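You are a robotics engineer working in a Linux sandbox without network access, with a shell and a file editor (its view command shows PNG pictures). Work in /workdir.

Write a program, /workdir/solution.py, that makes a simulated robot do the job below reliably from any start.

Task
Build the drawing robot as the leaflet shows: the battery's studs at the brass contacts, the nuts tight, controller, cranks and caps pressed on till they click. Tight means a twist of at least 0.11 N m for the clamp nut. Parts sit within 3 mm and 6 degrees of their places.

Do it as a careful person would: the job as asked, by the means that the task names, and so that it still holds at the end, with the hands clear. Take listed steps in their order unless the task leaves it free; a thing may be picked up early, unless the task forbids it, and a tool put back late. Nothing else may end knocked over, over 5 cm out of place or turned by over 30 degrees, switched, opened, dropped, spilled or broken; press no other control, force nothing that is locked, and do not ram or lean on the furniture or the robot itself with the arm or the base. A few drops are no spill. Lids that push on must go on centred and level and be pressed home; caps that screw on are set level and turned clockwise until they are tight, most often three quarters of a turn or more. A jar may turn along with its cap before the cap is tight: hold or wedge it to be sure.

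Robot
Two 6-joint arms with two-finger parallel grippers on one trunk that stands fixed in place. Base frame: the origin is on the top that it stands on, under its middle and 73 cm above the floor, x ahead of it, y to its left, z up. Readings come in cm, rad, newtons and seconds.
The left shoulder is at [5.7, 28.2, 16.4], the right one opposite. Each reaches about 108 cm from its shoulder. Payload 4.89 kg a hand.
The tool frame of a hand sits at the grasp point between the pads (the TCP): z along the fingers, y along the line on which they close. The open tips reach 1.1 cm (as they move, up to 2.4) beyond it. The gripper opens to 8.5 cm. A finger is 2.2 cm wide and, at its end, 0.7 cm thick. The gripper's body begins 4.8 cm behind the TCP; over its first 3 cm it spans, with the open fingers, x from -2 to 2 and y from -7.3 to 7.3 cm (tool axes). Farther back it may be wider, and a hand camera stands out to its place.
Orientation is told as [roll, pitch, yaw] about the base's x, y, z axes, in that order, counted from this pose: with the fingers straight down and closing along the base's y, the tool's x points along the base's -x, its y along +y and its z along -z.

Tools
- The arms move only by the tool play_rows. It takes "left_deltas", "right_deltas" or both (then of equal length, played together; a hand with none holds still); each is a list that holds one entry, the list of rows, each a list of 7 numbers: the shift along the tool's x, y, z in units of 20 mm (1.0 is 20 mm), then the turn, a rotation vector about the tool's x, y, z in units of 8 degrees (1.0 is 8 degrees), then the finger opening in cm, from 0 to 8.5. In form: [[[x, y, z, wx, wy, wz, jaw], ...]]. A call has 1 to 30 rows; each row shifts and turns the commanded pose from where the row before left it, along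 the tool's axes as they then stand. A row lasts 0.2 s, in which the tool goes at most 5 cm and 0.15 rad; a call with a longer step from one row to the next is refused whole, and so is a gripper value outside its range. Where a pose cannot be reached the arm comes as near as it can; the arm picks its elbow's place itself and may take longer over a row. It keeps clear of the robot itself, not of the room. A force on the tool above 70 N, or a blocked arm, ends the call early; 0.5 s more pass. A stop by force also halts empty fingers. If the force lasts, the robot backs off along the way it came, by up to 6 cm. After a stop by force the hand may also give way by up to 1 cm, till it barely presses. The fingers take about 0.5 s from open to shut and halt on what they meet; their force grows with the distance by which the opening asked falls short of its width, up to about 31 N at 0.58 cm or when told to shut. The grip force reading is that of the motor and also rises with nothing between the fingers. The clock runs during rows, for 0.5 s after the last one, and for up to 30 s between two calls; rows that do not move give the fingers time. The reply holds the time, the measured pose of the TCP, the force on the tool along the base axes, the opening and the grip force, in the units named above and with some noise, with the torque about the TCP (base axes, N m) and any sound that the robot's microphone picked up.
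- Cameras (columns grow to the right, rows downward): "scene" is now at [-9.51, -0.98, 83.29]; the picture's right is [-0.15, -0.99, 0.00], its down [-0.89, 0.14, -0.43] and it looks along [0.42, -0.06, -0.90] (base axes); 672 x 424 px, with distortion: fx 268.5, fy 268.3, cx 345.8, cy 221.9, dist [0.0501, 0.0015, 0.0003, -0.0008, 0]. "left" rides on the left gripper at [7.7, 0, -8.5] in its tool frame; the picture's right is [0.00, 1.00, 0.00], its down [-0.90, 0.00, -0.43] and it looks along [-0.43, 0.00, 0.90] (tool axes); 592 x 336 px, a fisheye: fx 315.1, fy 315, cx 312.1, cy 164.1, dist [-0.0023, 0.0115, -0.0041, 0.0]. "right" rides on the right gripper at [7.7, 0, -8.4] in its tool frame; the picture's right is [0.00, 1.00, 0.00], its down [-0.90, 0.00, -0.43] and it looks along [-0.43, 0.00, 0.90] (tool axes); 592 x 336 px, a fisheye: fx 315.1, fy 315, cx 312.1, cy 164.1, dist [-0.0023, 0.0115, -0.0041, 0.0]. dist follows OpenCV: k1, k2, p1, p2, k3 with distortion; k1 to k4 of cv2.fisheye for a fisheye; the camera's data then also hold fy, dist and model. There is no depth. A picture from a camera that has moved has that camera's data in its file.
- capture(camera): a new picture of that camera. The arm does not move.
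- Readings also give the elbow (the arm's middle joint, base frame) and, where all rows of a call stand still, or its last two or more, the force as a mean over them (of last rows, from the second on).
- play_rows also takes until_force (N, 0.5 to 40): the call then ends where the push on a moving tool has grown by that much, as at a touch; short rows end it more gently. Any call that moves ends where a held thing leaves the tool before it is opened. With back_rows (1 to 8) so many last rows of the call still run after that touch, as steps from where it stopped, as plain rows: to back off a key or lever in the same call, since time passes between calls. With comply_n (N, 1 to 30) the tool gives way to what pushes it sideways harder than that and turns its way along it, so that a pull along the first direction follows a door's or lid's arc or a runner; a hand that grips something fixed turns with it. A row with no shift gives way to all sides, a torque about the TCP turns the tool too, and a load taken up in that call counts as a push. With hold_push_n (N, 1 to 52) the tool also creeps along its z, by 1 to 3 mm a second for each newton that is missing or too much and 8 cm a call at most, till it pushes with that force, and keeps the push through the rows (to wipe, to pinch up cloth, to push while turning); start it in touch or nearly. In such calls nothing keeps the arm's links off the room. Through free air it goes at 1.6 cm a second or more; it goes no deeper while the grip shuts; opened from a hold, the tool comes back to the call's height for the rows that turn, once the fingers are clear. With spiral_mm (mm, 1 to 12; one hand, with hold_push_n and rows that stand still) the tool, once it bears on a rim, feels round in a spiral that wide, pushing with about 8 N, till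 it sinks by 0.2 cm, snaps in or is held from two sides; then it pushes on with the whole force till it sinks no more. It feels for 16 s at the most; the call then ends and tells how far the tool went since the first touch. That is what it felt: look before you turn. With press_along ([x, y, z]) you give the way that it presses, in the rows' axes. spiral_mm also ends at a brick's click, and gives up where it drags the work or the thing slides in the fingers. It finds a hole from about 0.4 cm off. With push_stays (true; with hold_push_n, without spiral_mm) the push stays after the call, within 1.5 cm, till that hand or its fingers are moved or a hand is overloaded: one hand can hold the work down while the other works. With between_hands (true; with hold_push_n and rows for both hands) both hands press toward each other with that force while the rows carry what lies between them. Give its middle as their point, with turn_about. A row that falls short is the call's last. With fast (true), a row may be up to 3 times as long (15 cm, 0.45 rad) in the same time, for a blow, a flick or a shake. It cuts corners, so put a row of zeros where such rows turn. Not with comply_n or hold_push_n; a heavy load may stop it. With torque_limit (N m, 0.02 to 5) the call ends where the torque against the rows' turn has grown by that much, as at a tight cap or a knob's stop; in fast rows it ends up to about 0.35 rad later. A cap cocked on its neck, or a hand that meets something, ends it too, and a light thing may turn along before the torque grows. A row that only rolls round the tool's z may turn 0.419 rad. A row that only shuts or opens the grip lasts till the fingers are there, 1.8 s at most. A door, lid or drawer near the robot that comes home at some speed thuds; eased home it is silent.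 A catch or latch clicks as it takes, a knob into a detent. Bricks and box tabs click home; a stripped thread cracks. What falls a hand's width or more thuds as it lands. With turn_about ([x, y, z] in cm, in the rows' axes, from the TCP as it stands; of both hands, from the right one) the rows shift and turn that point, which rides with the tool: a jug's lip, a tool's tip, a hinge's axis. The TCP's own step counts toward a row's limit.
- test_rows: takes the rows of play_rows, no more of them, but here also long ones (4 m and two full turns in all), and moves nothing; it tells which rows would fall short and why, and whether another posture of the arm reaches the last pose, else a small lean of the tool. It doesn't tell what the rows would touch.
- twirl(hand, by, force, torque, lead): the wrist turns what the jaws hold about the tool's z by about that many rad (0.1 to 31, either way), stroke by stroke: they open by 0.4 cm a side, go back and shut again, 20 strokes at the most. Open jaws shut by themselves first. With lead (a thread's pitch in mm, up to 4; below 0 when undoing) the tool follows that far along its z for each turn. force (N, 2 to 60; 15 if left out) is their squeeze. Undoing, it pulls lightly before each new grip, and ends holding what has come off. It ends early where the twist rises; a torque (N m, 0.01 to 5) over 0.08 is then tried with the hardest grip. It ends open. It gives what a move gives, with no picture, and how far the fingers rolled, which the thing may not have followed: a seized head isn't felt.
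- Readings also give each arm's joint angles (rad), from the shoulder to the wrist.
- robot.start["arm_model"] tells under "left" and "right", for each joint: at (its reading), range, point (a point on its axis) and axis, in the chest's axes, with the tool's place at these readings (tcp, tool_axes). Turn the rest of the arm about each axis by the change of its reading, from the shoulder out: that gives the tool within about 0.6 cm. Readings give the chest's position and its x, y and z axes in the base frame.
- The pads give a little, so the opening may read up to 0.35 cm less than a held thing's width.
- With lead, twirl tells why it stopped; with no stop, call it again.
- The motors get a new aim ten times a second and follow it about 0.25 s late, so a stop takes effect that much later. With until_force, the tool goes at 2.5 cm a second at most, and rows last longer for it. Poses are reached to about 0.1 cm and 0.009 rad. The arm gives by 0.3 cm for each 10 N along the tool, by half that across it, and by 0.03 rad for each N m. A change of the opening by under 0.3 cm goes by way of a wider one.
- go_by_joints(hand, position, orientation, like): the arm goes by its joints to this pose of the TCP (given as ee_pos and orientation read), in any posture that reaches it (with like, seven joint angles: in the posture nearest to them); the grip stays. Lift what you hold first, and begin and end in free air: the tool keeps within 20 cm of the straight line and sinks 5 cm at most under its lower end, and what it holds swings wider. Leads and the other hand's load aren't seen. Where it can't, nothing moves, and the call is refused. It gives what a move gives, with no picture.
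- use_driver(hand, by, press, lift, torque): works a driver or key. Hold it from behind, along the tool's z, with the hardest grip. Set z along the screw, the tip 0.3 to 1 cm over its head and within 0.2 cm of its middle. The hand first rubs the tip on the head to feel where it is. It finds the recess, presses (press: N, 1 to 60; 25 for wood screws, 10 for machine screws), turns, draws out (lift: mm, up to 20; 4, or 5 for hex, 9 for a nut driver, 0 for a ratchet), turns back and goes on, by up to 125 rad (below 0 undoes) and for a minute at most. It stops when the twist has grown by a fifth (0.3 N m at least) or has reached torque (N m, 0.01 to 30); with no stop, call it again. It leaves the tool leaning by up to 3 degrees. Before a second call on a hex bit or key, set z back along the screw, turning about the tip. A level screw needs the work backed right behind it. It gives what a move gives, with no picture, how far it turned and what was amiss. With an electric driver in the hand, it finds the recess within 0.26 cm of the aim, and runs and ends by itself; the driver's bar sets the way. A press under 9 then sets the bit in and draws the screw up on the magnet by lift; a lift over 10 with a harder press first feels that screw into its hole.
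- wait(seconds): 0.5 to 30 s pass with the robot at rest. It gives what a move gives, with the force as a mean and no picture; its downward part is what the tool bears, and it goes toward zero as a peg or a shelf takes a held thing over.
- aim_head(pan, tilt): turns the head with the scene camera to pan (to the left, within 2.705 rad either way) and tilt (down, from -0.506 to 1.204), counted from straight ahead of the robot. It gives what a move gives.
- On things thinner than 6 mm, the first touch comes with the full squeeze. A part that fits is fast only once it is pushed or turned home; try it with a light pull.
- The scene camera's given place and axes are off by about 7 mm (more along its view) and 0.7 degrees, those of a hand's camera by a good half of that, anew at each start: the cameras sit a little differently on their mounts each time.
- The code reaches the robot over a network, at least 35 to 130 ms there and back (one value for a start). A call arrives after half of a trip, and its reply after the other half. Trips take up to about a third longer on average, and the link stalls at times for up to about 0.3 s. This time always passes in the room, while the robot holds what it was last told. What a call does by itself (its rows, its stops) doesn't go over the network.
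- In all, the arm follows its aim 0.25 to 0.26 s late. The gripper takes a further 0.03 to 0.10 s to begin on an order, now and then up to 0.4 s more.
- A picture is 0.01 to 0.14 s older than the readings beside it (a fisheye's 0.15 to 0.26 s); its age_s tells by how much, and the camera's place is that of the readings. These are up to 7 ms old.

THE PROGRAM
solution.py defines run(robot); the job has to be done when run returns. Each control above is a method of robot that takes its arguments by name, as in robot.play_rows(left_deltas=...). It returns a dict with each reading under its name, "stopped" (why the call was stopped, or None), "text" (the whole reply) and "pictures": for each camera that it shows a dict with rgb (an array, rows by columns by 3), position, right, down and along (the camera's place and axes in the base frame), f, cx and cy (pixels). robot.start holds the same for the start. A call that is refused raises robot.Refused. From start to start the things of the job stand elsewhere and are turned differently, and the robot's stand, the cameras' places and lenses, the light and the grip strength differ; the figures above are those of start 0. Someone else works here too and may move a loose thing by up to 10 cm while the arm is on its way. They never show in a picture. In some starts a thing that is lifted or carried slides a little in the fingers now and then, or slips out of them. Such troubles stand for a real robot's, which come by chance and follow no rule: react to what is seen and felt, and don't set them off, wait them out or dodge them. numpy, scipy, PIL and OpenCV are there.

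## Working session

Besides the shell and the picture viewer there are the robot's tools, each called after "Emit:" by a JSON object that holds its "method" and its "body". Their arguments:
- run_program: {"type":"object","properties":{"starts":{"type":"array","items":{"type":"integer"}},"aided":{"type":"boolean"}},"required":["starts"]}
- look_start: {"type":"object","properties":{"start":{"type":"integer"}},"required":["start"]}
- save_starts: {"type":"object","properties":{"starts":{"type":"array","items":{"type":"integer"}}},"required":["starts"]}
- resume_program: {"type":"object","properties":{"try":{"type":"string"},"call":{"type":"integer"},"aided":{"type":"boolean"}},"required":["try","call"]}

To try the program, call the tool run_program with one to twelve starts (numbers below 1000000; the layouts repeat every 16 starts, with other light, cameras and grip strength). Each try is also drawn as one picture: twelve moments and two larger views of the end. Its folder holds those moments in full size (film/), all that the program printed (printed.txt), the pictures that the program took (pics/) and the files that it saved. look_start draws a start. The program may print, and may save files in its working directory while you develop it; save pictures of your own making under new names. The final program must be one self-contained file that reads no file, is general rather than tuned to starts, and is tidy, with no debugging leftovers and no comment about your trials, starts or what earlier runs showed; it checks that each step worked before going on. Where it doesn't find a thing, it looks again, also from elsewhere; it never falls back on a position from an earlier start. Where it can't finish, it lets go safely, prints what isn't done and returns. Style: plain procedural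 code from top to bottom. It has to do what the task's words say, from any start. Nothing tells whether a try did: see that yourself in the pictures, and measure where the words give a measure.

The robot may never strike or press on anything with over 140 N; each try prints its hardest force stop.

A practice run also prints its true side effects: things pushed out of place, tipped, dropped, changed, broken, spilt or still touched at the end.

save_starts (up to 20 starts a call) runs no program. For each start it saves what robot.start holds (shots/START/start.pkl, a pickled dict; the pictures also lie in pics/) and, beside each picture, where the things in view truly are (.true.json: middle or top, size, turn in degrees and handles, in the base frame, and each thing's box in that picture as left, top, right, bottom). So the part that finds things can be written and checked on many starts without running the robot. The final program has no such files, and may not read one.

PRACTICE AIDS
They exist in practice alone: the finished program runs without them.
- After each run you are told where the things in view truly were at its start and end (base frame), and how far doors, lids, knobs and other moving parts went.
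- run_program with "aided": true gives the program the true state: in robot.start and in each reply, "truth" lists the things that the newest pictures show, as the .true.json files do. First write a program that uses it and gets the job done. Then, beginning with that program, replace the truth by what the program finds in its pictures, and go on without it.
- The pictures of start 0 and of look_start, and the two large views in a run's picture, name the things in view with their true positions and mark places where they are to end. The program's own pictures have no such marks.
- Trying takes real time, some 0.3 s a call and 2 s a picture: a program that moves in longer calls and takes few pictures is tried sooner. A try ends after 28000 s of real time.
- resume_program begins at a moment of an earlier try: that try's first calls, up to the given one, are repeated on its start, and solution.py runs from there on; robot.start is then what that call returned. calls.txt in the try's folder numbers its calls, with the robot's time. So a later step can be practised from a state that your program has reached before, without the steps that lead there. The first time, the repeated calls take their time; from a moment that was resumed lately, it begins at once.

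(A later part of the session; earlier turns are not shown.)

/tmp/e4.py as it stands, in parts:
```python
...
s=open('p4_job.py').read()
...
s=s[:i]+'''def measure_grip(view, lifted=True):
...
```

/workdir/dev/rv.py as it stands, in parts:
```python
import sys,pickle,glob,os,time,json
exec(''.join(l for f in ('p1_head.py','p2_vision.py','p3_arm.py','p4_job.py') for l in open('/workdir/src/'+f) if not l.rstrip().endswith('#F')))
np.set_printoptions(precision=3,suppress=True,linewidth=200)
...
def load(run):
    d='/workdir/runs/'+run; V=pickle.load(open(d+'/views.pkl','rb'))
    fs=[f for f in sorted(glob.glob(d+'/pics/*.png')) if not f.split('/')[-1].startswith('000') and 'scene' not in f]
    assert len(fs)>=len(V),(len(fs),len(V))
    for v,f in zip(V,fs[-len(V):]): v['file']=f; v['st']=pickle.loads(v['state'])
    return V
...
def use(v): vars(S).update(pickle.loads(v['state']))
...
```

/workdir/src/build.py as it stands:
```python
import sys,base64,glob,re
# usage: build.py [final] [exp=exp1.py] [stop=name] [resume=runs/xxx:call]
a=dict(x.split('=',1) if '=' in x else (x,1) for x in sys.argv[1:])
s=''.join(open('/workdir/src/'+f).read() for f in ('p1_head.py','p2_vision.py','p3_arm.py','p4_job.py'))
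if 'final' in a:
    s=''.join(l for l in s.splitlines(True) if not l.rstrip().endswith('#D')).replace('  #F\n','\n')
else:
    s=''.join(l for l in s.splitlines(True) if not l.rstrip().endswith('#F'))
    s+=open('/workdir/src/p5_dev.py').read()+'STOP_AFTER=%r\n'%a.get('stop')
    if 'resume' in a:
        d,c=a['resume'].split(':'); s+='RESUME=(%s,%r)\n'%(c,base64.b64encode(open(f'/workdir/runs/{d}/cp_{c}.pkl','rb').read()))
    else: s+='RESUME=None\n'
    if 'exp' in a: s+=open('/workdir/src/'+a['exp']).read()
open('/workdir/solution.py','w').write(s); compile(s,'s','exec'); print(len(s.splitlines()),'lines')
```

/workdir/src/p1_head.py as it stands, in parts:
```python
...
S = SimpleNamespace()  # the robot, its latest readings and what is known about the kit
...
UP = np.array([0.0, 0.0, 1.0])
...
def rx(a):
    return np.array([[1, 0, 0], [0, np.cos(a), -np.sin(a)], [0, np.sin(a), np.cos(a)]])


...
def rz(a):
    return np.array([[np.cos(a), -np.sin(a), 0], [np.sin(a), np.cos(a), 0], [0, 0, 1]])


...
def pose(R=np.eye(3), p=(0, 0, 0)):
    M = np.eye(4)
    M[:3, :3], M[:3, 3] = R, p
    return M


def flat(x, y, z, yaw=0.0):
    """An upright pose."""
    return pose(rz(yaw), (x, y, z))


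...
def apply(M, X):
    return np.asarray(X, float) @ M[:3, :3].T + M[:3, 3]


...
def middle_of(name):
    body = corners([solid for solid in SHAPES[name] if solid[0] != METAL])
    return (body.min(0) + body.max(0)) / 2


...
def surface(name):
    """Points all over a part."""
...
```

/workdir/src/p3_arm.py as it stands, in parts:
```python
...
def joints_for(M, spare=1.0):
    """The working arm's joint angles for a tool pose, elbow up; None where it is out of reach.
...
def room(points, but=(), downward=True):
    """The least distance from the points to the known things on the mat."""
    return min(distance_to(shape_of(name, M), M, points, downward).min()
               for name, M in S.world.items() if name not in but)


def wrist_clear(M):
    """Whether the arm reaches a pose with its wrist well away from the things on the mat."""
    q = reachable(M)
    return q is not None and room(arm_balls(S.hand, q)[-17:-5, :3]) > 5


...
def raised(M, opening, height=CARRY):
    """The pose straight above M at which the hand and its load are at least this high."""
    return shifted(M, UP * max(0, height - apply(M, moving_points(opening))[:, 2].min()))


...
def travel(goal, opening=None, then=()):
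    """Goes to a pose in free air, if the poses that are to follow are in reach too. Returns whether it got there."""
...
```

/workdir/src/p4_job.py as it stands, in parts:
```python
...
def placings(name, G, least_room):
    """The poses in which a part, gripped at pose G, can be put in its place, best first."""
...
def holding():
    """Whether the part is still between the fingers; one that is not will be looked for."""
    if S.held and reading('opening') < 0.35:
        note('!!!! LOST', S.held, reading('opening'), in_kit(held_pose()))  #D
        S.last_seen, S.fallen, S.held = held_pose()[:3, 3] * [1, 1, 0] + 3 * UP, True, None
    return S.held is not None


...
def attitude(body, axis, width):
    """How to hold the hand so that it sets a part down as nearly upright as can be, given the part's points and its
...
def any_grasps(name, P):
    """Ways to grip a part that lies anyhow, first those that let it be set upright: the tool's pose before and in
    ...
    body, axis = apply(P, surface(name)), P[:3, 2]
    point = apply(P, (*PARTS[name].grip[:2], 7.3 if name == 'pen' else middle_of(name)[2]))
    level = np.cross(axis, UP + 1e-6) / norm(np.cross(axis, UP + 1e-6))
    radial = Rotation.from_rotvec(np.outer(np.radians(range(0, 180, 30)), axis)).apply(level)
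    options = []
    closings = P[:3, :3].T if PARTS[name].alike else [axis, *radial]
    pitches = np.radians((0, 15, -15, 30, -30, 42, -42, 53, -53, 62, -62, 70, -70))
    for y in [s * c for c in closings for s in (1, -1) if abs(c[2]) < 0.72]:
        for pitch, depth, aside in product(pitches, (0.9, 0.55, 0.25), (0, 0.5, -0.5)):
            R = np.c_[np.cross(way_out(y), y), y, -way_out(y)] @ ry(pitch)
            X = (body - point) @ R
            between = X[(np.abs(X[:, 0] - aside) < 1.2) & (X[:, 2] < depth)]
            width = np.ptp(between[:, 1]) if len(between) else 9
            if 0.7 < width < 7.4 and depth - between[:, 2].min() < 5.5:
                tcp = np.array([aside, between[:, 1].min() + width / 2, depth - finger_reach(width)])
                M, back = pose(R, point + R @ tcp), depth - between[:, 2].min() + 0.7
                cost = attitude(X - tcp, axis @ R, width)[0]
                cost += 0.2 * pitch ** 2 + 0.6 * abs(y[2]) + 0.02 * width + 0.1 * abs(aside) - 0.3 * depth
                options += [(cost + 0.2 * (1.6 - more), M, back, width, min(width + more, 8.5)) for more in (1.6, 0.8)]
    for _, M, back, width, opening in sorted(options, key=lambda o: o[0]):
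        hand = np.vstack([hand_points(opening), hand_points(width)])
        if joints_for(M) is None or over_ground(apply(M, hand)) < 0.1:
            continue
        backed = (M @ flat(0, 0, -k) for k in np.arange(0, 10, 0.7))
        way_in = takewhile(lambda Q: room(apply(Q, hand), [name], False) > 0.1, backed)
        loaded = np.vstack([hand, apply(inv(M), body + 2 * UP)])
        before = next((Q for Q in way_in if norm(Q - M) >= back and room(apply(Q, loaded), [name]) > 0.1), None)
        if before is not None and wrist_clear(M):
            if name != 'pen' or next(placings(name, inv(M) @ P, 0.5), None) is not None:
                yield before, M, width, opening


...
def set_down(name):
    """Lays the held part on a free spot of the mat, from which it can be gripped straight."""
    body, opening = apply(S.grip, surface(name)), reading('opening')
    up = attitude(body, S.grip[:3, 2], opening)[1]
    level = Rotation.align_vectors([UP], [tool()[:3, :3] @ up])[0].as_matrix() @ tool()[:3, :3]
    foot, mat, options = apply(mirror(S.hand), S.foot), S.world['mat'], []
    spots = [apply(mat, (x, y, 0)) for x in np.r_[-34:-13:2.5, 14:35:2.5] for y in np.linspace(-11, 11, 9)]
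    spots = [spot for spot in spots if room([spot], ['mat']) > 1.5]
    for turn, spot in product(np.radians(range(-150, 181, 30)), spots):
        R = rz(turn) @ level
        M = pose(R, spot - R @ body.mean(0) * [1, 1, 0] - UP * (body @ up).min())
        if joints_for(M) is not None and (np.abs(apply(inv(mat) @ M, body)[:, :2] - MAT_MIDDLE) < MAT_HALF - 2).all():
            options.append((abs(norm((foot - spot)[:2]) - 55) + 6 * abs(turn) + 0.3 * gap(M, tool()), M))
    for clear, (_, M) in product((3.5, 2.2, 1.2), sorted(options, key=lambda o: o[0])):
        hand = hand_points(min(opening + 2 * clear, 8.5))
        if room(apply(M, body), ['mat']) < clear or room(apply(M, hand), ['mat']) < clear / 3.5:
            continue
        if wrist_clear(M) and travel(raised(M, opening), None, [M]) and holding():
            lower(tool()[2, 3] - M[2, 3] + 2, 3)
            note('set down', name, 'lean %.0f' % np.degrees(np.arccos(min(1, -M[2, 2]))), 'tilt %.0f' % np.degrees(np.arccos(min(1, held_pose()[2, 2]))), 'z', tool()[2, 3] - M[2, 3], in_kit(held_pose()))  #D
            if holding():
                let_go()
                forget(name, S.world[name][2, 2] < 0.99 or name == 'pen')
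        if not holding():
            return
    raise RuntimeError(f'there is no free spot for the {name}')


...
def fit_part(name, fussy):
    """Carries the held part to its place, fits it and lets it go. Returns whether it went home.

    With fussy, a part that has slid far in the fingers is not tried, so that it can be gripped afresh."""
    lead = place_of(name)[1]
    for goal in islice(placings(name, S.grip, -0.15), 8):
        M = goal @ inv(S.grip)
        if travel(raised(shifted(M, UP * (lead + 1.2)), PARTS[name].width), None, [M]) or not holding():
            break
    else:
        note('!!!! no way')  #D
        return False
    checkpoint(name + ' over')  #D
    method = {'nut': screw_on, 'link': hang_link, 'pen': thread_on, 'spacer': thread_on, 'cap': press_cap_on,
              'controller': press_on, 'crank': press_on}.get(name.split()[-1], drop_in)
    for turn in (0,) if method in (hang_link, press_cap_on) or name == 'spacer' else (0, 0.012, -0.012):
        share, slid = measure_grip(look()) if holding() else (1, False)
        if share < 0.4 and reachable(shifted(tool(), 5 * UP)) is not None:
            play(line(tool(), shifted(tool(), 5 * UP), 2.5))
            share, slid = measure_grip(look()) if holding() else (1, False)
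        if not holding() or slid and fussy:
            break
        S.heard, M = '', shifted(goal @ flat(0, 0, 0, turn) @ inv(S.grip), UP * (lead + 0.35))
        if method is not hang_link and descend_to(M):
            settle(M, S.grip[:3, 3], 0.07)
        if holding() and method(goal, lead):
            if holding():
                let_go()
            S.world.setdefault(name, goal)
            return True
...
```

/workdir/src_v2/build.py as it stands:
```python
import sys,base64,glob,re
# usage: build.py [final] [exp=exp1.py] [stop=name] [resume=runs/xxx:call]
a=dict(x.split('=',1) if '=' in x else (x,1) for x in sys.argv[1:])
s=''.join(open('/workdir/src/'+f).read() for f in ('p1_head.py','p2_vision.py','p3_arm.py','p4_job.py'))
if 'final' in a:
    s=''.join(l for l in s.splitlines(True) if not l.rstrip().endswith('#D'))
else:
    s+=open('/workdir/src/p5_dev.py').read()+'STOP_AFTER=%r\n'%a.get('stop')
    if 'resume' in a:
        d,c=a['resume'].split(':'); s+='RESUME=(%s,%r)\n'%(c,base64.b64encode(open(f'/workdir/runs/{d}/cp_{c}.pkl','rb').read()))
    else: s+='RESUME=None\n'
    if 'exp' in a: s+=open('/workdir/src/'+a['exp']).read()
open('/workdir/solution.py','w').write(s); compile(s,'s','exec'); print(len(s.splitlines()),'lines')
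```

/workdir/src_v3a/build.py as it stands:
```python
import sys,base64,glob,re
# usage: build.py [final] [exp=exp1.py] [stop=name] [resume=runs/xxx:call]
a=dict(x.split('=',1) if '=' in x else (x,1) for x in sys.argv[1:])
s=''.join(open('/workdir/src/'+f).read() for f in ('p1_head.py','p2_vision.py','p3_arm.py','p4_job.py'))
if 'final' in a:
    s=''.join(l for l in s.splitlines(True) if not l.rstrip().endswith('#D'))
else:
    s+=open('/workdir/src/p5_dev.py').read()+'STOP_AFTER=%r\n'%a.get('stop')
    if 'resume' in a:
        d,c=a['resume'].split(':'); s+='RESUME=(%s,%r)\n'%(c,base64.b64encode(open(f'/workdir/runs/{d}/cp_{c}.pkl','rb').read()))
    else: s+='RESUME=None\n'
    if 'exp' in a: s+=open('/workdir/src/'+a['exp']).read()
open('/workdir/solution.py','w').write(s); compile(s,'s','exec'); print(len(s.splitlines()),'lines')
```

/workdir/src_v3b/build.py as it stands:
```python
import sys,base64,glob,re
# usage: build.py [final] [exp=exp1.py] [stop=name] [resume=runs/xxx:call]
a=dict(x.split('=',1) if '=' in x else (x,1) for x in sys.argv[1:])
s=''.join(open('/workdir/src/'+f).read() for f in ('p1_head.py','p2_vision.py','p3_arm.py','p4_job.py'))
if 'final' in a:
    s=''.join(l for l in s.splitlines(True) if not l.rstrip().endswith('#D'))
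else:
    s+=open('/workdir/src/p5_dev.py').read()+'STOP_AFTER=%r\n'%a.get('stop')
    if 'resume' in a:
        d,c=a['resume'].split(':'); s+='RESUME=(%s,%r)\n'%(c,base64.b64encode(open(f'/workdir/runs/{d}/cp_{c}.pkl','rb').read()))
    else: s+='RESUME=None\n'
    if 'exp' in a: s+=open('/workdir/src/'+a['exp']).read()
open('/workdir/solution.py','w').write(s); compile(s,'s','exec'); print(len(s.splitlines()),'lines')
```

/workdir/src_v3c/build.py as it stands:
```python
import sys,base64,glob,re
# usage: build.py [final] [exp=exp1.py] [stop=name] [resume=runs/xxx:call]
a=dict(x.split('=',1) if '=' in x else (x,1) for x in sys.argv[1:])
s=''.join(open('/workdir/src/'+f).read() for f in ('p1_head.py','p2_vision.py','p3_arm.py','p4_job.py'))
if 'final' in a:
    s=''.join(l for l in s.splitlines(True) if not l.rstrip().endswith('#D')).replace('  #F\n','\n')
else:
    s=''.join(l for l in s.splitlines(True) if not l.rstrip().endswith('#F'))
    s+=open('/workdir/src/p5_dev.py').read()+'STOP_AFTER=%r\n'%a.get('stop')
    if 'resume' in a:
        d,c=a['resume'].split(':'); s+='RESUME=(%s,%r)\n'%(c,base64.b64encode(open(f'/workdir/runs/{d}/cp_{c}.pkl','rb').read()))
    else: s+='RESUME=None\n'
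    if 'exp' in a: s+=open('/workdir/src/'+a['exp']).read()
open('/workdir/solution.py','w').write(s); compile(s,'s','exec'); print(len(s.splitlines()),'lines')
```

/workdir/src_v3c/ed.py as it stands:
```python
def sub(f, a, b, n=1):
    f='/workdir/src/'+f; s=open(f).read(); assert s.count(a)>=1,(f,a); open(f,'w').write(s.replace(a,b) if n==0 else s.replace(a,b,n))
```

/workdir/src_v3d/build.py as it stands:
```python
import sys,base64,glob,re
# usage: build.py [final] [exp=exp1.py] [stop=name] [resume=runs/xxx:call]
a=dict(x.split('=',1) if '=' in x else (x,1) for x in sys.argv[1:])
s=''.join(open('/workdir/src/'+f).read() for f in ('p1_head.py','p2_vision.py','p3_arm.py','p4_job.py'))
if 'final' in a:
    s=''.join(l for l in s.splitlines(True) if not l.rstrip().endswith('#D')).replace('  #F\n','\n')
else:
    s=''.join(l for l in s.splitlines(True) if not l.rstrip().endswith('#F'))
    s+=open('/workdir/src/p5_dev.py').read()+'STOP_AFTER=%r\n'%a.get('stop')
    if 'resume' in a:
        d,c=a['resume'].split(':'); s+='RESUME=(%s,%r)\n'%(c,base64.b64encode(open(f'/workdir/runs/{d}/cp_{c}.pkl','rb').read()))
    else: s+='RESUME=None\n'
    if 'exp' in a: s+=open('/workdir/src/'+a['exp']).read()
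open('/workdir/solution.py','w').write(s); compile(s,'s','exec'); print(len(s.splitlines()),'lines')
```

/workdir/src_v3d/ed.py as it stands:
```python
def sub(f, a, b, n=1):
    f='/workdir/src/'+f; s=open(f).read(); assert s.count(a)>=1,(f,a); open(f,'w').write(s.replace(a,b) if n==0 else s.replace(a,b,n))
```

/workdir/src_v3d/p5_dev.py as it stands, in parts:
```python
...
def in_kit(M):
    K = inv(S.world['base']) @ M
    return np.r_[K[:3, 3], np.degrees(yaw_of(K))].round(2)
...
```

Emit:
{"method": "run_program", "body": {"starts": [16,17,19,20,23], "aided": true}}

```text
start 16: the program ran to its end; ended at 1485 s after 934 calls; force stops 0; side effects: none; picture: runs/024_start16/film.png
truly, at the start (base frame, cm): blue servo middle [14.8, -7.1, 3.3], turned 45.0 degrees; blue link middle [4.9, -22.6, 1.4], turned -45.0 degrees; orange servo middle [38.2, 16.3, 3.3], turned 45.0 degrees; orange link middle [53.7, 26.2, 1.4], turned -45.0 degrees; servo bar middle [23.0, -31.5, 1.4], turned 45.0 degrees; elbow spacer middle [53.7, 16.3, 1.4], turned 45.0 degrees; drawing tile middle [52.3, 3.5, 1.5], turned 45.0 degrees; pen carriage middle [58.0, 10.6, 3.9], turned 45.0 degrees; plotter pen middle [62.9, 15.6, 5.6], turned 45.0 degrees; block battery middle [17.0, -26.9, 1.8], turned 135.0 degrees; plotter controller middle [27.2, -20.2, 1.7], turned 45.0 degrees; clamp nut middle [6.7, -13.1, 1.6], turned 45.0 degrees; clamp nut middle [44.2, 24.4, 1.6], turned 45.0 degrees; blue crank middle [19.6, -14.4, 2.3], turned 45.0 degrees; orange crank middle [45.5, 11.5, 2.8], turned 45.0 degrees; blue elbow cap middle [10.3, -18.7, 1.6], turned 45.0 degrees
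truly, at the end (base frame, cm): blue servo middle [26.5, 0.4, 4.2], turned 46.0 degrees; blue link middle [31.4, -5.5, 7.3], turned 0.0 degrees; orange servo middle [30.7, 4.7, 4.2], turned 46.0 degrees; orange link middle [36.8, 0.0, 8.3], turned -88.0 degrees; servo bar middle [27.8, 3.3, 5.9], turned 45.0 degrees; elbow spacer middle [36.6, 6.0, 7.3], turned 78.0 degrees; drawing tile middle [36.8, -5.6, 2.4], turned 45.0 degrees; pen carriage middle [37.0, -5.4, 6.0], turned 2.0 degrees; plotter pen middle [50.3, 6.1, 1.4], turned 118.0 degrees; block battery middle [41.2, -0.7, 2.7], turned 45.0 degrees; plotter controller middle [31.9, -10.1, 2.6], turned 45.0 degrees; clamp nut middle [23.5, -1.0, 7.1], turned 31.0 degrees; clamp nut middle [32.1, 7.7, 7.1], turned 54.0 degrees; blue crank middle [26.3, -2.7, 7.2], turned 45.0 degrees; orange crank middle [33.8, 4.9, 7.7], turned 46.0 degrees; blue elbow cap middle [10.2, -18.7, 1.6], turned 45.0 degrees
Stopped: the pen lies where the hand cannot grip it. Not done: fitting the pen, fitting the orange cap, fitting the blue cap, centring the pen.

start 17: the program ran to its end; ended at 1352 s after 769 calls; force stops 0; side effects: none; picture: runs/024_start17/film.png
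truly, at the start (base frame, cm): blue servo middle [42.4, -20.5, 3.3], turned 135.0 degrees; blue link middle [58.0, -30.4, 1.4], turned 45.0 degrees; orange servo middle [19.1, 2.8, 3.3], turned 135.0 degrees; orange link middle [9.2, 18.4, 1.4], turned 45.0 degrees; servo bar middle [66.8, -12.4, 1.4], turned 135.0 degrees; elbow spacer middle [19.1, 18.4, 1.4], turned 135.0 degrees; drawing tile middle [31.8, 17.0, 1.5], turned 135.0 degrees; pen carriage middle [24.7, 22.6, 3.9], turned 135.0 degrees; plotter pen middle [19.8, 27.6, 5.6], turned 135.0 degrees; block battery middle [62.2, -18.4, 1.8], turned -135.0 degrees; plotter controller middle [55.5, -8.1, 1.7], turned 135.0 degrees; clamp nut middle [48.4, -28.6, 1.6], turned 135.0 degrees; clamp nut middle [11.0, 8.8, 1.6], turned 135.0 degrees; blue crank middle [49.8, -15.8, 2.3], turned 135.0 degrees; orange crank middle [23.8, 10.2, 2.8], turned 135.0 degrees; blue elbow cap middle [54.1, -25.1, 1.6], turned 135.0 degrees
truly, at the end (base frame, cm): blue servo middle [34.9, -8.9, 4.2], turned 135.0 degrees; blue link middle [40.9, -4.1, 7.3], turned 89.0 degrees; orange servo middle [30.6, -4.6, 4.2], turned 134.0 degrees; orange link middle [35.5, 1.4, 8.3], turned 0.0 degrees; servo bar middle [31.9, -7.6, 5.9], turned 135.0 degrees; elbow spacer middle [29.6, 1.3, 7.2], turned 92.0 degrees; drawing tile middle [41.0, 1.4, 2.4], turned 135.0 degrees; pen carriage middle [41.1, 1.5, 6.0], turned 91.0 degrees; plotter pen middle [41.1, 1.4, 7.7], turned -178.0 degrees; block battery middle [36.1, 5.8, 2.7], turned 135.0 degrees; plotter controller middle [45.4, -3.5, 2.6], turned 135.0 degrees; clamp nut middle [36.3, -11.9, 7.1], turned 92.0 degrees; clamp nut middle [27.6, -3.3, 7.1], turned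 28.0 degrees; blue crank middle [38.1, -9.1, 7.2], turned 136.0 degrees; orange crank middle [30.4, -1.4, 7.7], turned 134.0 degrees; blue elbow cap middle [40.9, -10.0, 8.5], turned 120.0 degrees

start 19: the program ran to its end; ended at 1427 s after 863 calls; force stops 0; side effects: none; picture: runs/024_start19/film.png
truly, at the start (base frame, cm): blue servo middle [21.9, 0.0, 3.3], turned 45.0 degrees; blue link middle [12.0, -15.5, 1.4], turned -45.0 degrees; orange servo middle [45.3, 23.3, 3.3], turned 45.0 degrees; orange link middle [60.8, 33.3, 1.4], turned -45.0 degrees; servo bar middle [30.1, -24.4, 1.4], turned 45.0 degrees; elbow spacer middle [60.8, 23.3, 1.4], turned 45.0 degrees; drawing tile middle [59.4, 10.6, 1.5], turned 45.0 degrees; pen carriage middle [65.1, 17.7, 3.9], turned 45.0 degrees; plotter pen middle [70.0, 22.6, 5.6], turned 45.0 degrees; block battery middle [24.0, -19.8, 1.8], turned 135.0 degrees; plotter controller middle [34.3, -13.1, 1.7], turned 45.0 degrees; clamp nut middle [13.8, -6.0, 1.6], turned 45.0 degrees; clamp nut middle [51.3, 31.5, 1.6], turned 45.0 degrees; blue crank middle [26.6, -7.3, 2.3], turned 45.0 degrees; orange crank middle [52.6, 18.6, 2.8], turned 45.0 degrees; blue elbow cap middle [17.3, -11.7, 1.6], turned 45.0 degrees
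truly, at the end (base frame, cm): blue servo middle [33.5, 7.5, 4.2], turned 45.0 degrees; blue link middle [38.3, 1.5, 7.3], turned -1.0 degrees; orange servo middle [37.8, 11.7, 4.2], turned 44.0 degrees; orange link middle [43.8, 7.0, 8.3], turned -89.0 degrees; servo bar middle [34.8, 10.5, 5.9], turned 45.0 degrees; elbow spacer middle [43.7, 12.9, 7.2], turned 74.0 degrees; drawing tile middle [43.8, 1.4, 2.4], turned 45.0 degrees; pen carriage middle [43.9, 1.4, 6.0], turned -1.0 degrees; plotter pen middle [43.9, 1.3, 7.7], turned 67.0 degrees; block battery middle [48.2, 6.3, 2.7], turned 45.0 degrees; plotter controller middle [38.9, -3.0, 2.6], turned 45.0 degrees; clamp nut middle [30.5, 6.1, 7.1], turned 29.0 degrees; clamp nut middle [39.1, 14.7, 7.1], turned 45.0 degrees; blue crank middle [33.3, 4.4, 7.2], turned 45.0 degrees; orange crank middle [40.9, 12.0, 7.7], turned 45.0 degrees; blue elbow cap middle [32.3, 1.6, 8.5], turned 30.0 degrees

start 20: the program ran to its end; ended at 420 s after 274 calls; force stops 0; side effects: none; picture: runs/024_start20/film.png
truly, at the start (base frame, cm): blue servo middle [14.8, -7.1, 3.3], turned 45.0 degrees; blue link middle [4.9, -22.6, 1.4], turned -45.0 degrees; orange servo middle [38.2, 16.3, 3.3], turned 45.0 degrees; orange link middle [53.7, 26.2, 1.4], turned -45.0 degrees; servo bar middle [23.0, -31.5, 1.4], turned 45.0 degrees; elbow spacer middle [53.7, 16.3, 1.4], turned 45.0 degrees; drawing tile middle [52.3, 3.5, 1.5], turned 45.0 degrees; pen carriage middle [58.0, 10.6, 3.9], turned 45.0 degrees; plotter pen middle [62.9, 15.6, 5.6], turned 45.0 degrees; block battery middle [17.0, -26.9, 1.8], turned 135.0 degrees; plotter controller middle [27.2, -20.2, 1.7], turned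 45.0 degrees; clamp nut middle [6.7, -13.1, 1.6], turned 45.0 degrees; clamp nut middle [44.2, 24.4, 1.6], turned 45.0 degrees; blue crank middle [19.6, -14.4, 2.3], turned 45.0 degrees; orange crank middle [45.5, 11.5, 2.8], turned 45.0 degrees; blue elbow cap middle [10.3, -18.7, 1.6], turned 45.0 degrees
truly, at the end (base frame, cm): blue servo middle [26.5, 0.3, 4.2], turned 45.0 degrees; blue link middle [4.9, -22.6, 1.4], turned -45.0 degrees; orange servo middle [30.7, 4.6, 4.2], turned 45.0 degrees; orange link middle [53.7, 26.2, 1.4], turned -45.0 degrees; servo bar middle [21.5, 4.4, 1.4], turned 49.0 degrees; elbow spacer middle [53.7, 16.3, 1.4], turned 45.0 degrees; drawing tile middle [36.8, -5.7, 2.4], turned 45.0 degrees; pen carriage middle [58.0, 10.6, 3.9], turned 45.0 degrees; plotter pen middle [62.9, 15.6, 5.6], turned 45.0 degrees; block battery middle [41.2, -0.8, 2.7], turned 45.0 degrees; plotter controller middle [31.8, -10.1, 2.6], turned 45.0 degrees; clamp nut middle [6.7, -13.1, 1.6], turned 45.0 degrees; clamp nut middle [44.2, 24.4, 1.6], turned 45.0 degrees; blue crank middle [19.6, -14.4, 2.3], turned 45.0 degrees; orange crank middle [45.5, 11.5, 2.8], turned 45.0 degrees; blue elbow cap middle [10.3, -18.7, 1.6], turned 45.0 degrees
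Stopped: the bar lies where the hand cannot grip it. Not done: fitting the bar, fitting the first nut, fitting the second nut, fitting the orange crank, fitting the blue crank, fitting the spacer, fitting the carriage, fitting the blue link, fitting the orange link, fitting the pen, fitting the orange cap, fitting the blue cap, centring the pen.

start 23: the program ran to its end; ended at 1282 s after 770 calls; force stops 0; side effects: none; picture: runs/024_start23/film.png
truly, at the start (base frame, cm): blue servo middle [21.9, 0.0, 3.3], turned 45.0 degrees; blue link middle [12.0, -15.5, 1.4], turned -45.0 degrees; orange servo middle [45.3, 23.3, 3.3], turned 45.0 degrees; orange link middle [60.8, 33.3, 1.4], turned -45.0 degrees; servo bar middle [30.1, -24.4, 1.4], turned 45.0 degrees; elbow spacer middle [60.8, 23.3, 1.4], turned 45.0 degrees; drawing tile middle [59.4, 10.6, 1.5], turned 45.0 degrees; pen carriage middle [65.1, 17.7, 3.9], turned 45.0 degrees; plotter pen middle [70.0, 22.6, 5.6], turned 45.0 degrees; block battery middle [24.0, -19.8, 1.8], turned 135.0 degrees; plotter controller middle [34.3, -13.1, 1.7], turned 45.0 degrees; clamp nut middle [13.8, -6.0, 1.6], turned 45.0 degrees; clamp nut middle [51.3, 31.5, 1.6], turned 45.0 degrees; blue crank middle [26.6, -7.3, 2.3], turned 45.0 degrees; orange crank middle [52.6, 18.6, 2.8], turned 45.0 degrees; blue elbow cap middle [17.3, -11.7, 1.6], turned 45.0 degrees
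truly, at the end (base frame, cm): blue servo middle [33.6, 7.4, 4.2], turned 45.0 degrees; blue link middle [38.4, 1.4, 7.3], turned -1.0 degrees; orange servo middle [37.8, 11.7, 4.2], turned 45.0 degrees; orange link middle [43.8, 6.9, 8.3], turned -89.0 degrees; servo bar middle [34.8, 10.4, 5.9], turned 45.0 degrees; elbow spacer middle [43.7, 12.8, 7.2], turned 75.0 degrees; drawing tile middle [43.8, 1.4, 2.4], turned 45.0 degrees; pen carriage middle [44.0, 1.3, 6.0], turned 0.0 degrees; plotter pen middle [44.0, 1.4, 7.7], turned 170.0 degrees; block battery middle [48.2, 6.3, 2.7], turned 45.0 degrees; plotter controller middle [38.9, -3.0, 2.6], turned 45.0 degrees; clamp nut middle [30.5, 6.1, 7.1], turned 31.0 degrees; clamp nut middle [39.1, 14.7, 7.1], turned -179.0 degrees; blue crank middle [33.3, 4.3, 7.2], turned 45.0 degrees; orange crank middle [40.9, 12.0, 7.7], turned 44.0 degrees; blue elbow cap middle [32.4, 1.6, 8.5], turned -65.0 degrees
```

```bash
cd /workdir; for r in 16 20; do echo == $r; grep '!!!!\|search\|rescue\|set down\|####' runs/024_start$r/log.txt | sed 's/\[(.*)\]//' | cut -c1-130; done
```

```text
== 16
97 120s #### LAID controller -14 -19
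109 133s search controller 3 0.739 [-14.15 -19.12  -1.15  29.87]  T[-0.1  0.  -0.1] y74 t14
111 140s rescue controller lean 16 roll 5 cam 0.258 w 2.6 4.2
118 156s set down controller lean 3 tilt 0 z 0.045 [ 16.43 -10.91  -0.84  30.54]
132 176s search controller 3 0.259 [27.02 -8.86  1.44 61.62]  T[-5.3 -8.7 -1.5] y75 t0
144 194s search controller 3 0.875 [ 16.45 -10.95  -0.9   29.77]  T[-0.1 -0.  -0. ] y75 t0
152 208s !!!! not gripped -0.257
164 224s search controller 3 0.895 [ 22.85 -10.12  -0.95   7.8 ]  T[-0.1 -0.   0. ] y53 t0
166 232s rescue controller lean 0 roll 0 cam 0.0 w 4.6 6.2
174 246s set down controller lean 0 tilt 0 z -0.136 [ 16.36 -10.59  -1.02   8.11]
188 260s search controller 3 0.885 [ 16.32 -10.67  -0.86   8.11]  T[-0.1 -0.  -0.1] y53 t0
266 362s #### OFF bar [4. 0. 0.]
275 380s !!!! not home
282 394s !!!! not home
290 419s !!!! not home
294 428s set down bar lean 11 tilt 0 z 0.192 [-21.4   -8.29  -0.58  -0.63]
361 657s #### LAID second nut 40.5 8
373 675s search second nut 3 1.007 [ 40.44   8.02  -1.81 139.37]  T[-0.  -0.1  0. ] y90 t0
375 682s rescue second nut lean 0 roll -0 cam 0.0 w 2.174 3.774
382 698s set down second nut lean 0 tilt 0 z 0.091 [ 16.46  -8.18  -0.79 139.17]
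396 712s search second nut 3 1.03 [16.5  -8.24 -0.89 96.83]  T[-0.1 -0.1  0. ] y90 t0
459 923s #### LAID blue crank -13 -17
471 937s search blue crank 3 0.878 [-15.34 -18.47  -0.92  30.25]  T[-0.  -0.2 -0. ] y-130 t0
546 1028s #### OFF blue link [3.2 0.  0. ]
628 1106s !!!! not home
632 1115s set down blue link lean 25 tilt 0 z 0.046 [ 15.18   0.03  -0.85 -76.35]
688 1181s #### LAID orange link 38.5 3
700 1196s search orange link 3 0.89 [35.7  -2.35 -0.44 61.53]  T[-0.1  0.   0. ] y106 t11
702 1208s rescue orange link lean 18 roll 10 cam -0.255 w 1.17 2.77
710 1224s set down orange link lean 20 tilt 0 z 0.006 [16.28 -7.58 -0.89 61.17]
724 1238s search orange link 3 0.944 [16.23 -7.72 -0.86 60.79]  T[-0.  0. -0.] y106 t0
781 1310s #### LAID pen 41 -5
805 1334s search pen 1 0.479 [ 42.72  -5.4   -1.57 -24.89]  T[-0.8 -0.4 -0.1] y150 t0
816 1348s rescue pen lean 0 roll -0 cam -0.0 w 0.997 2.597
828 1366s !!!! not home
837 1378s !!!! not home
839 1380s !!!! slid
912 1456s !!!! not home
916 1463s set down pen lean 7 tilt 0 z 0.025 [ 14.05  -5.57  -0.85 -15.51]
930 1477s search pen 3 0.829 [  13.46   -5.42   -0.43 -112.46]  T[-0.1  0.   0.1] y118 t90
== 20
99 141s #### LAID controller -14 -19
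111 154s search controller 3 0.738 [-13.87 -19.01  -1.03  30.52]  T[ 0.  -0.  -0.1] y75 t14
113 160s rescue controller lean 16 roll 5 cam 0.258 w 2.6 4.2
121 178s set down controller lean 3 tilt 0 z 0.111 [ 16.3  -10.69  -0.77  30.94]
135 196s search controller 3 0.916 [ 16.36 -10.74  -0.85  30.89]  T[ 0.  -0.1 -0.1] y76 t0
210 305s #### OFF bar [4. 0. 0.]
219 317s !!!! not home
226 340s !!!! not home
258 393s search bar 3 0.767 [  -3.64   12.43   -0.87 -176.06]  T[ 0.  -0.1 -0. ] y49 t0
258 393s !!!! not in place
270 412s search bar 3 0.772 [  -3.66   12.42   -0.83 -176.  ]  T[ 0.  -0.1 -0. ] y49 t0
```

```bash
cd /workdir; for r in 17 19 23; do echo == $r; grep '!!!!\|search\|rescue\|set down\|####' runs/024_start$r/log.txt | sed 's/\[(.*)\]//' | cut -c1-110; done
```

```text
== 17
92 121s #### LAID controller -14 -19
104 137s search controller 3 0.889 [-13.82 -18.95  -1.14  30.62]  T[0.1 0.1 0. ] y166 t14
106 146s rescue controller lean 17 roll 8 cam 0.256 w 2.6 4.2
113 162s set down controller lean 2 tilt 0 z 0.029 [-16.77  -7.96  -0.85  31.61]
127 177s search controller 3 0.935 [-16.83  -7.67  -0.89  31.8 ]  T[ 0.  0. -0.] y167 t0
201 281s #### OFF bar [4. 0. 0.]
210 294s !!!! not home
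216 304s !!!! not home
222 313s !!!! not home
226 323s set down bar lean 12 tilt 0 z 0.449 [-21.51  -8.44  -0.43  -0.78]
290 555s set down second nut lean 0 tilt 0 z -0.03 [  16.41   11.05   -0.91 -149.77]
354 790s #### LAID blue crank -13 -17
366 807s search blue crank 3 0.885 [-15.41 -18.28  -0.92  29.94]  T[ 0.2  0.  -0. ] y-40 t0
439 903s #### OFF blue link [3.2 0.  0. ]
440 903s !!!! gripped askew
455 926s search blue link 3 0.896 [-34.6   10.68  -0.93 -89.64]  T[0.1 0.  0.1] y45 t0
492 986s #### LAID orange link -38.5 3
504 1006s search orange link 3 0.896 [ -32.51    2.98   -0.18 -179.86]  T[ 0.1  0.1 -0.1] y-45 t7
573 1093s !!!! not home
577 1102s set down orange link lean 12 tilt 0 z 0.416 [  23.04    9.65   -0.4  -133.49]
591 1119s search orange link 3 0.883 [  23.04    9.78   -0.92 -133.76]  T[0.1 0.1 0. ] y1 t0
635 1178s set down pen lean 0 tilt 0 z 0.01 [14.02  5.58 -0.87  0.  ]
649 1195s search pen 3 0.765 [14.29  5.96 -0.34 31.51]  T[ 0.2  0.1 -0. ] y98 t90
651 1202s rescue pen lean 0 roll -0 cam 0.0 w 1.0 2.6
708 1286s set down blue cap lean 0 tilt 0 z -0.017 [-16.53  -2.7   -0.9  -90.41]
== 19
29 44s !!!! not gripped 0.001
41 60s search tile 3 0.976 [15.16 -3.89 -0.88 -5.63]  T[-0.  0.  0.] y39 t0
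101 140s #### LAID controller 5 -17.5
113 157s search controller 3 0.928 [  5.07 -17.33  -0.8  120.17]  T[-0.   0.1 -0.1] y165 t0
188 251s #### OFF bar [3. 0. 0.]
199 265s !!!! not home
205 288s !!!! not home
212 311s !!!! not home
216 320s set down bar lean 33 tilt 0 z 0.632 [-21.48  -8.16  -0.25  -0.49]
281 566s set down second nut lean 0 tilt 0 z -0.026 [-16.51  10.89  -0.91 -15.03]
354 802s #### LAID blue crank 12 -19.5
366 817s search blue crank 3 0.861 [ 13.27 -21.79  -1.55 120.47]  T[ 0.2  0.1 -0.1] y-40 t11
368 827s rescue blue crank lean 9 roll -9 cam 0.0 w 1.35 2.95
375 841s set down blue crank lean 7 tilt 3 z 0.101 [ 18.37 -14.27  -0.73 119.19]
389 856s search blue crank 3 0.918 [ 18.33 -14.3   -0.86 119.24]  T[ 0.1 -0.  -0.1] y-41 t0
469 949s #### OFF blue link [2.4 0.  0. ]
563 1036s !!!! not home
567 1044s set down blue link lean 7 tilt 0 z -0.042 [-22.98   9.49  -0.9  -45.57]
618 1107s #### LAID orange link 25 -17
630 1124s search orange link 3 0.664 [  31.11  -16.95   -0.86 -179.94]  T[-0.   0.1 -0. ] y-135 t0
672 1176s set down pen lean 7 tilt 0 z -0.025 [14.07 -5.43 -0.9   0.1 ]
686 1191s search pen 3 0.778 [14.17 -5.15 -0.29 74.97]  T[-0.   0.  -0.1] y38 t90
689 1202s rescue pen lean 0 roll -0 cam 0.0 w 1.0 2.6
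695 1210s !!!! slid
702 1223s !!!! not home
709 1234s !!!! not home
718 1247s !!!! not home
722 1257s set down pen lean 56 tilt 37 z -0.459 [-15.22   5.79  -1.17 -60.69]
736 1270s search pen 3 0.818 [ -15.42    6.14   -0.33 -125.09]  T[ 0.1  0.  -0. ] y79 t90
738 1276s rescue pen lean 0 roll -0 cam 0.0 w 1.0 2.6
802 1364s set down blue cap lean 0 tilt 0 z -0.063 [-16.53  10.89  -0.94 150.11]
== 23
81 108s set down controller lean 0 tilt 0 z -0.027 [-16.58  -7.82  -0.91   0.47]
119 149s !!!! LOST orange servo 0.0 [9.08 7.41 6.23 0.22]
131 162s search orange servo 3 0.824 [ 17.94   7.14   0.1  -46.53]  T[-0.  0.  0.] y-128 t90
133 171s rescue orange servo lean 15 roll 0 cam 0.259 w 5.28 6.88
141 187s set down orange servo lean 43 tilt 32 z 0.078 [ 15.27 -10.99  -0.29   9.14]
155 204s search orange servo 3 0.851 [  16.08  -10.85    0.11 -142.92]  T[-0.  0.  0.] y-122 t90
157 215s rescue orange servo lean 15 roll -0 cam -0.259 w 5.28 6.88
165 231s set down orange servo lean 55 tilt 20 z 0.15 [ 15.59 -10.93  -0.4    9.31]
182 252s search orange servo 3 0.913 [ 15.61 -10.94  -0.86   8.98]  T[-0.1  0.  -0. ] y54 t0
235 318s #### OFF bar [-4.  0.  0.]
239 325s set down bar lean 6 tilt 0 z 0.065 [-21.57 -11.06  -0.81  -0.11]
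279 369s !!!! slid
308 551s #### LAID second nut 20 -19.5
320 563s search second nut 3 1.034 [ 19.94 -19.56  -1.73  83.22]  T[-0.   0.1 -0.1] y120 t0
322 568s rescue second nut lean 0 roll -0 cam 0.0 w 2.178 3.778
329 583s set down second nut lean 0 tilt 1 z -0.039 [ 16.57 -10.94  -0.92  83.44]
343 597s search second nut 3 1.039 [ 16.59 -10.92  -0.88 -45.47]  T[-0.  0. -0.] y120 t0
401 816s set down blue crank lean 0 tilt 0 z -0.021 [ -15.49    9.74   -0.9  -154.14]
496 926s #### OFF blue link [-3.2  0.   0. ]
497 926s !!!! gripped askew
511 946s search blue link 3 0.951 [-34.5   10.98  -0.88 -89.97]  T[-0.   0.1  0. ] y-45 t0
550 1001s set down orange link lean 9 tilt 0 z 0.023 [ 16.43   2.82  -0.86 -90.15]
593 1049s set down pen lean 7 tilt 0 z -0.012 [13.96 -5.59 -0.89 -0.19]
607 1065s search pen 3 0.786 [14.05 -5.54 -0.34 66.31]  T[-0.   0.1 -0. ] y-30 t90
610 1078s rescue pen lean 0 roll -0 cam 0.0 w 1.0 2.6
667 1158s #### LAID blue cap -12 -19.5
679 1174s search blue cap 3 0.984 [-11.43 -19.11  -1.76  53.38]  T[-0.  0.  0.] y-78 t0
681 1181s rescue blue cap lean 0 roll -0 cam 0.0 w 1.59 3.19
689 1196s set down blue cap lean 0 tilt 0 z 0.013 [-16.62 -10.88  -0.87  53.77]
703 1211s search blue cap 3 1.013 [-16.61 -10.77  -0.86  17.43]  T[-0. -0.  0.] y-77 t0
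```

```bash
cd /workdir/dev; ./lg 024_start20 208 258 130 | grep -v TEXT; cat > t76.py <<'E'
from rv import *
import multiprocessing as mp
cv2.setNumThreads(1)
def cp(run,tag):
    d='/workdir/runs/'+run; l=[x for x in open(d+'/log.txt') if x.rstrip().endswith('CHECKPOINT '+tag)][0]
    vars(S).update(pickle.load(open(d+'/cp_%s.pkl'%l.split()[0],'rb')))
def job(a):
    run,seed=a; name='pen'; cp(run,name); S.world['pen stand']=S.world.pop(name); rng=np.random.default_rng(seed); out=[]
    S.reply={S.hand+'_joint angles':[0,0.2,0,1.6,1.8,1.57,0]}
    body=surface(name)
    while len(out)<12:
        yaw=rng.uniform(-180,180); R=rz(np.radians(yaw))@rx(np.pi/2)
        xy=rng.uniform((12,-17),(40,10))
        P=S.world['mat']@pose(R,np.r_[xy,0.5]-R@middle_of(name))
        if room(apply(P,body),['mat'])<0.1: continue
        S.world[name]=P; t=time.time(); g=next(any_grasps(name,P),None); del S.world[name]
        out.append((xy,yaw,None if g is None else np.degrees(np.arccos(-g[1][2,2])),time.time()-t))
    return a,out
if __name__=='__main__':
    with mp.Pool(2) as p: R=p.map(job,[(r,k) for r in ('023_start306','023_start307','023_start305') for k in (0,1)],1)
    for a,out in R: print(a,'ok',sum(o[2] is not None for o in out),'/',len(out),'time %.1f'%max(o[3] for o in out),'fail',[(*o[0].round(0).astype(int).tolist(),int(o[1])) for o in out if o[2] is None])
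E
python3 t76.py
```

```text
210 305s closed 1.8 21.8 [-0.6, 0.6, 0.2]
210 305s #### OFF bar [4. 0. 0.]
211 305s grip 0.59 [ 0. -0.02 -0.01] T[-2.9 -2.8 -0. ] y45 t0
213 309s == CHECKPOINT bar over
214 309s grip 0.64 [ 0.01 0.03 -0.06] T[-2.9 -2.9 -0.1] y45 t0
214 309s free 0.63 [-0.93 0.03 -0.16] [-0. 0.05 0. ] T[-3.5 -3.6 0. ] y45 t0
217 312s touch off [0.01 0.04 1.74] F [0.5, -0.1, -0.5] T [0.0, 0.0, 0.0] jaw 1.8
218 316s felt off [-0.11 0.01 0.54] F [-0.1, -0.6, 2.1] T [0.02, -0.01, -0.04] jaw 1.8
219 317s down off [-0.1 0.02 0.53] F [-1.0, 1.0, 1.5] T [0.01, -0.04, -0.02] jaw 1.8
219 317s !!!! not home
221 318s grip 0.44 [ 0.01 0. -0.04] T[-2.8 -2.9 0.5] y45 t8
221 318s free 0.68 [-1.14 0.01 -0.12] [0. 0.17 0. ] T[-3.7 -3.7 0.7] y45 t8
224 322s touch off [-0.07 0. 0.79] F [-0.9, 0.7, 0.1] T [0.0, -0.02, 0.02] jaw 1.8
225 340s felt off [ 0.01 -0.06 0.49] F [-1.5, 0.7, 7.2] T [-0.04, 0.03, -0.09] jaw 1.8
226 340s down off [ 0.01 -0.05 0.5 ] F [0.4, 0.5, 1.3] T [0.0, 0.02, 0.01] jaw 1.8
226 340s !!!! not home
228 342s grip 0.31 [ 0.01 0.04 -0.03] T[-2.8 -2.9 0.8] y44 t11
228 342s free 0.51 [-0.75 -0.04 0.85] [-0. 0.48 0.03] T[-3.5 -3.3 1.8] y44 t11
230 344s grip 0.37 [ 0. 0.04 -0.03] T[-2.8 -2.9 0.8] y45 t11
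230 344s free 0.66 [ 0.13 0.03 -0.21] [0. 0.19 0.01] T[-2.9 -2.9 0.6] y45 t11
234 350s touch off [0.04 0.05 0.52] F [0.2, -0.5, 1.2] T [0.03, -0.02, -0.01] jaw 1.8
235 368s felt off [0.03 0.16 0.47] F [0.1, -1.0, 6.9] T [-0.01, 0.02, 0.0] jaw 1.8
236 369s down off [0.07 0.17 0.48] F [0.2, 0.6, 0.5] T [0.04, 0.0, 0.03] jaw 1.8
246 377s placed bar 3 0.17 [ 0.33 6.91 3.62 -0.21] gap 0.47 free 0.20 dz -0.26 tilt 2.5 T[-6.7 1. -4.5] y49 t0
258 393s search bar 3 0.767 [ -3.64 12.43 -0.87 -176.06] [(0.77, 0), (0.77, 0), (0.77, 0), (0.77, 0)] T[ 0. -0.1 -0. ] y49 t0
258 393s !!!! not in place
('023_start306', 0) ok 10 / 12 time 1.1 fail [(23, -13, 67), (27, -9, 79)]
('023_start306', 1) ok 11 / 12 time 1.0 fail [(29, 8, 99)]
('023_start307', 0) ok 7 / 12 time 1.1 fail [(35, 8, -174), (35, -17, 156), (36, -2, -116), (27, -9, 79), (37, 8, -5)]
('023_start307', 1) ok 10 / 12 time 1.0 fail [(39, -13, 4), (29, 8, 99)]
('023_start305', 0) ok 9 / 12 time 1.0 fail [(35, -17, 156), (36, -2, -116), (31, 1, 173)]
('023_start305', 1) ok 10 / 12 time 1.0 fail [(39, -13, 4), (32, -2, 166)]
```

```bash
cd /workdir/dev; cat > t77.py <<'E'
from t76 import *
import collections
for run,xy,yaw in (('023_start306',(23,-13),67),('023_start306',(27,-9),79),('023_start306',(13.46,-10),118-45+90),('023_start305',(31,1),173)):
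    name='pen'; cp(run,name); S.world['pen stand']=S.world.pop(name); S.reply={S.hand+'_joint angles':[0,0.2,0,1.6,1.8,1.57,0]}
    R=rz(np.radians(yaw))@rx(np.pi/2); P=S.world['mat']@pose(R,np.r_[xy,0.5]-R@middle_of(name)); S.world[name]=P
    print(run,xy,'grip at',in_kit(P@flat(0,0,7.3)).round(1),{n:in_kit(M)[:2].round(0).tolist() for n,M in S.world.items() if n not in S.done and n not in('mat','base','pen')})
    import rv; old=rv.placings; cnt=collections.Counter()
    def pl(n,G,r):
        o=list(islice(old(n,G,r),1)); cnt[(int(round(np.degrees(np.arccos(-G[2,2])))),bool(o))]+=1; return iter(o)
    rv.placings=pl; list(any_grasps(name,P)); rv.placings=old; print('  ',dict(cnt))
V=load('024_start16'); use(V[-1]); print(V[-1]['call'],[v['call'] for v in V[-3:]], 'pen' in S.world)
E
python3 t77.py
```

```text
023_start306 (23, -13) grip at [ 24.9 -13.8  -0.4] {'orange cap': [28.0, 4.0], 'blue cap': [-28.0, 4.0], 'pen stand': [34.0, -9.0]}
   {(75, False): 2, (90, False): 10, (90, True): 2, (105, True): 2, (105, False): 2}
023_start306 (27, -9) grip at [29.1 -9.4 -0.4] {'orange cap': [28.0, 4.0], 'blue cap': [-28.0, 4.0], 'pen stand': [34.0, -9.0]}
   {(75, False): 2, (90, False): 6, (105, False): 2}
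023_start306 (13.46, -10) grip at [14.1 -8.  -0.4] {'orange cap': [28.0, 4.0], 'blue cap': [-28.0, 4.0], 'pen stand': [34.0, -9.0]}
   {(75, False): 4, (90, False): 10, (90, True): 2, (105, True): 2, (105, False): 2}
023_start305 (31, 1) grip at [31.3  3.1 -0.4] {'orange cap': [28.0, 4.0], 'blue cap': [-28.0, 4.0], 'pen stand': [34.0, -9.0]}
   {(75, False): 4}
934 [927, 930, 934] True
```

```bash
cd /workdir/src; cat > e3.py <<'E'
from ed import sub
J='p4_job.py'
sub(J,"""    for _, M, back, width, opening in sorted(options, key=lambda o: o[0]):
""","""    last_resort = []
    for _, M, back, width, opening in sorted(options, key=lambda o: o[0]):
""")
sub(J,"""        if before is not None and wrist_clear(M):
            if name != 'pen' or next(placings(name, inv(M) @ P, 0.5), None) is not None:
                yield before, M, width, opening
""","""        if before is None or not wrist_clear(M):
            continue
        if name == 'pen' and next(placings(name, inv(M) @ P, 0.5), None) is None:
            last_resort.append((before, M, width, opening))
        else:
            yield before, M, width, opening
    yield from last_resort
""")
sub(J,'''"""Lays the held part on a free spot of the mat, from which it can be gripped straight."""''',
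'''"""Lays the held part on a free spot of the mat, from which it can be gripped straight.

    The pen cannot stand; it is laid where the hand can take it either way round."""''')
sub(J,"    up = attitude(body, S.grip[:3, 2], opening)[1]\n","    up = -UP if name == 'pen' else attitude(body, S.grip[:3, 2], opening)[1]\n")
sub(J,"""        if wrist_clear(M) and travel(raised(M, opening), None, [M]) and holding():
""","""        handy = wrist_clear(M) and (name != 'pen' or wrist_clear(M @ flat(0, 0, 0, np.pi)))
        if handy and travel(raised(M, opening), None, [M]) and holding():
""")
sub(J,"""        if not holding() or slid and fussy:
""","""        if not holding() or fussy and (slid or turn and share < 0.5):
""")
sub(J,"""    With fussy, a part that has slid far in the fingers is not tried, so that it can be gripped afresh.""",
"""    With fussy, a part that has slid far in the fingers is not tried on, so that it can be gripped afresh.""")
E
PYTHONPATH=. python3 e3.py; cd ../dev; python3 t76.py; cat > t78.py <<'E'
from rv import *
V=load('024_start16'); use(V[-2]); S.reply={S.hand+'_joint angles':[0,0.2,0,1.6,1.8,1.57,0]}
use(V[-1]); P=S.world['pen']; print(in_kit(P), in_kit(P@flat(0,0,7.3)))
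for b,M,w,o in any_grasps('pen',P): print(in_kit(M).round(1),'lean %.0f'%np.degrees(np.arccos(-M[2,2])),'q',joints_for(M).round(1), next(placings('pen',inv(M)@P,0.5),None) is not None, next(placings('pen',inv(M)@P,-0.15),None) is not None)
print(S.limits.round(2).tolist())
E
python3 t78.py
```

```text
('023_start306', 0) ok 12 / 12 time 1.2 fail []
('023_start306', 1) ok 12 / 12 time 1.3 fail []
('023_start307', 0) ok 9 / 12 time 1.3 fail [(35, 8, -174), (35, -17, 156), (37, 8, -5)]
('023_start307', 1) ok 11 / 12 time 1.2 fail [(39, -13, 4)]
('023_start305', 0) ok 11 / 12 time 1.1 fail [(35, -17, 156)]
('023_start305', 1) ok 10 / 12 time 1.3 fail [(39, -13, 4), (32, -2, 166)]
[13.458 -5.424 -0.433] [20.434 -7.576 -0.433]
[20.4 -7.6  1.7] lean 0 q [0.6 0.6 1.6 2.2 1.6 0.1] False False
[20.  -7.4  1.7] lean 0 q [0.6 0.6 1.6 2.2 1.6 0.1] False False
[20.9 -7.7  1.7] lean 0 q [0.6 0.6 1.6 2.2 1.6 0.1] False False
[20.4 -7.6  1.7] lean 0 q [0.6 0.6 1.6 2.2 1.6 0.1] False False
[20.  -7.4  1.7] lean 0 q [0.6 0.6 1.6 2.2 1.6 0.1] False False
[20.9 -7.7  1.7] lean 0 q [0.6 0.6 1.6 2.2 1.6 0.1] False False
[[-2.97, 2.97], [-1.66, 1.95], [0.03, 2.86], [-1.15, 4.76], [-2.97, 2.97], [-3.05, 3.05]]
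```

```bash
cd /workdir/src; PYTHONPATH=. python3 - <<'E'
from ed import sub
J='p4_job.py'
sub(J,"(0.9, 0.55, 0.25), (0, 0.5, -0.5))","(0.9, 0.55, 0.25, 0), (0, 0.5, -0.5))")
sub(J,"                cost = attitude(X - tcp, axis @ R, width)[0]\n","                cost = attitude(X - tcp, axis @ R, width)[0] + (depth == 0)\n")
E
cd ../dev; python3 t76.py; python3 t68.py
```

```text
('023_start306', 0) ok 12 / 12 time 1.9 fail []
('023_start306', 1) ok 12 / 12 time 1.8 fail []
('023_start307', 0) ok 10 / 12 time 1.9 fail [(35, 8, -174), (37, 8, -5)]
('023_start307', 1) ok 11 / 12 time 1.4 fail [(39, -13, 4)]
('023_start305', 0) ok 12 / 12 time 2.0 fail []
('023_start305', 1) ok 12 / 12 time 1.5 fail []
('021_start200', 'second nut') ok 28 / 30 time 8.5 fail [(0, 5), (0, 7)]
('021_start200', 'spacer') ok 26 / 30 time 8.3 fail [(1, 6), (-7, 4), (0, 5), (0, 7)]
('021_start200', 'orange cap') ok 21 / 30 time 9.1 fail [(3, 3), (4, -2), (-2, 3), (1, 6), (-2, 10), (1, 1), (0, 5), (0, 7), (0, -2)]
('021_start200', 'blue cap') ok 21 / 30 time 8.7 fail [(3, 3), (4, -2), (-2, 3), (1, 6), (-2, 10), (1, 1), (0, 5), (0, 7), (0, -2)]
```

```bash
cd /workdir/src; python3 build.py; cp -r /workdir/src /workdir/src_v3e
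```

```text
1774 lines
```

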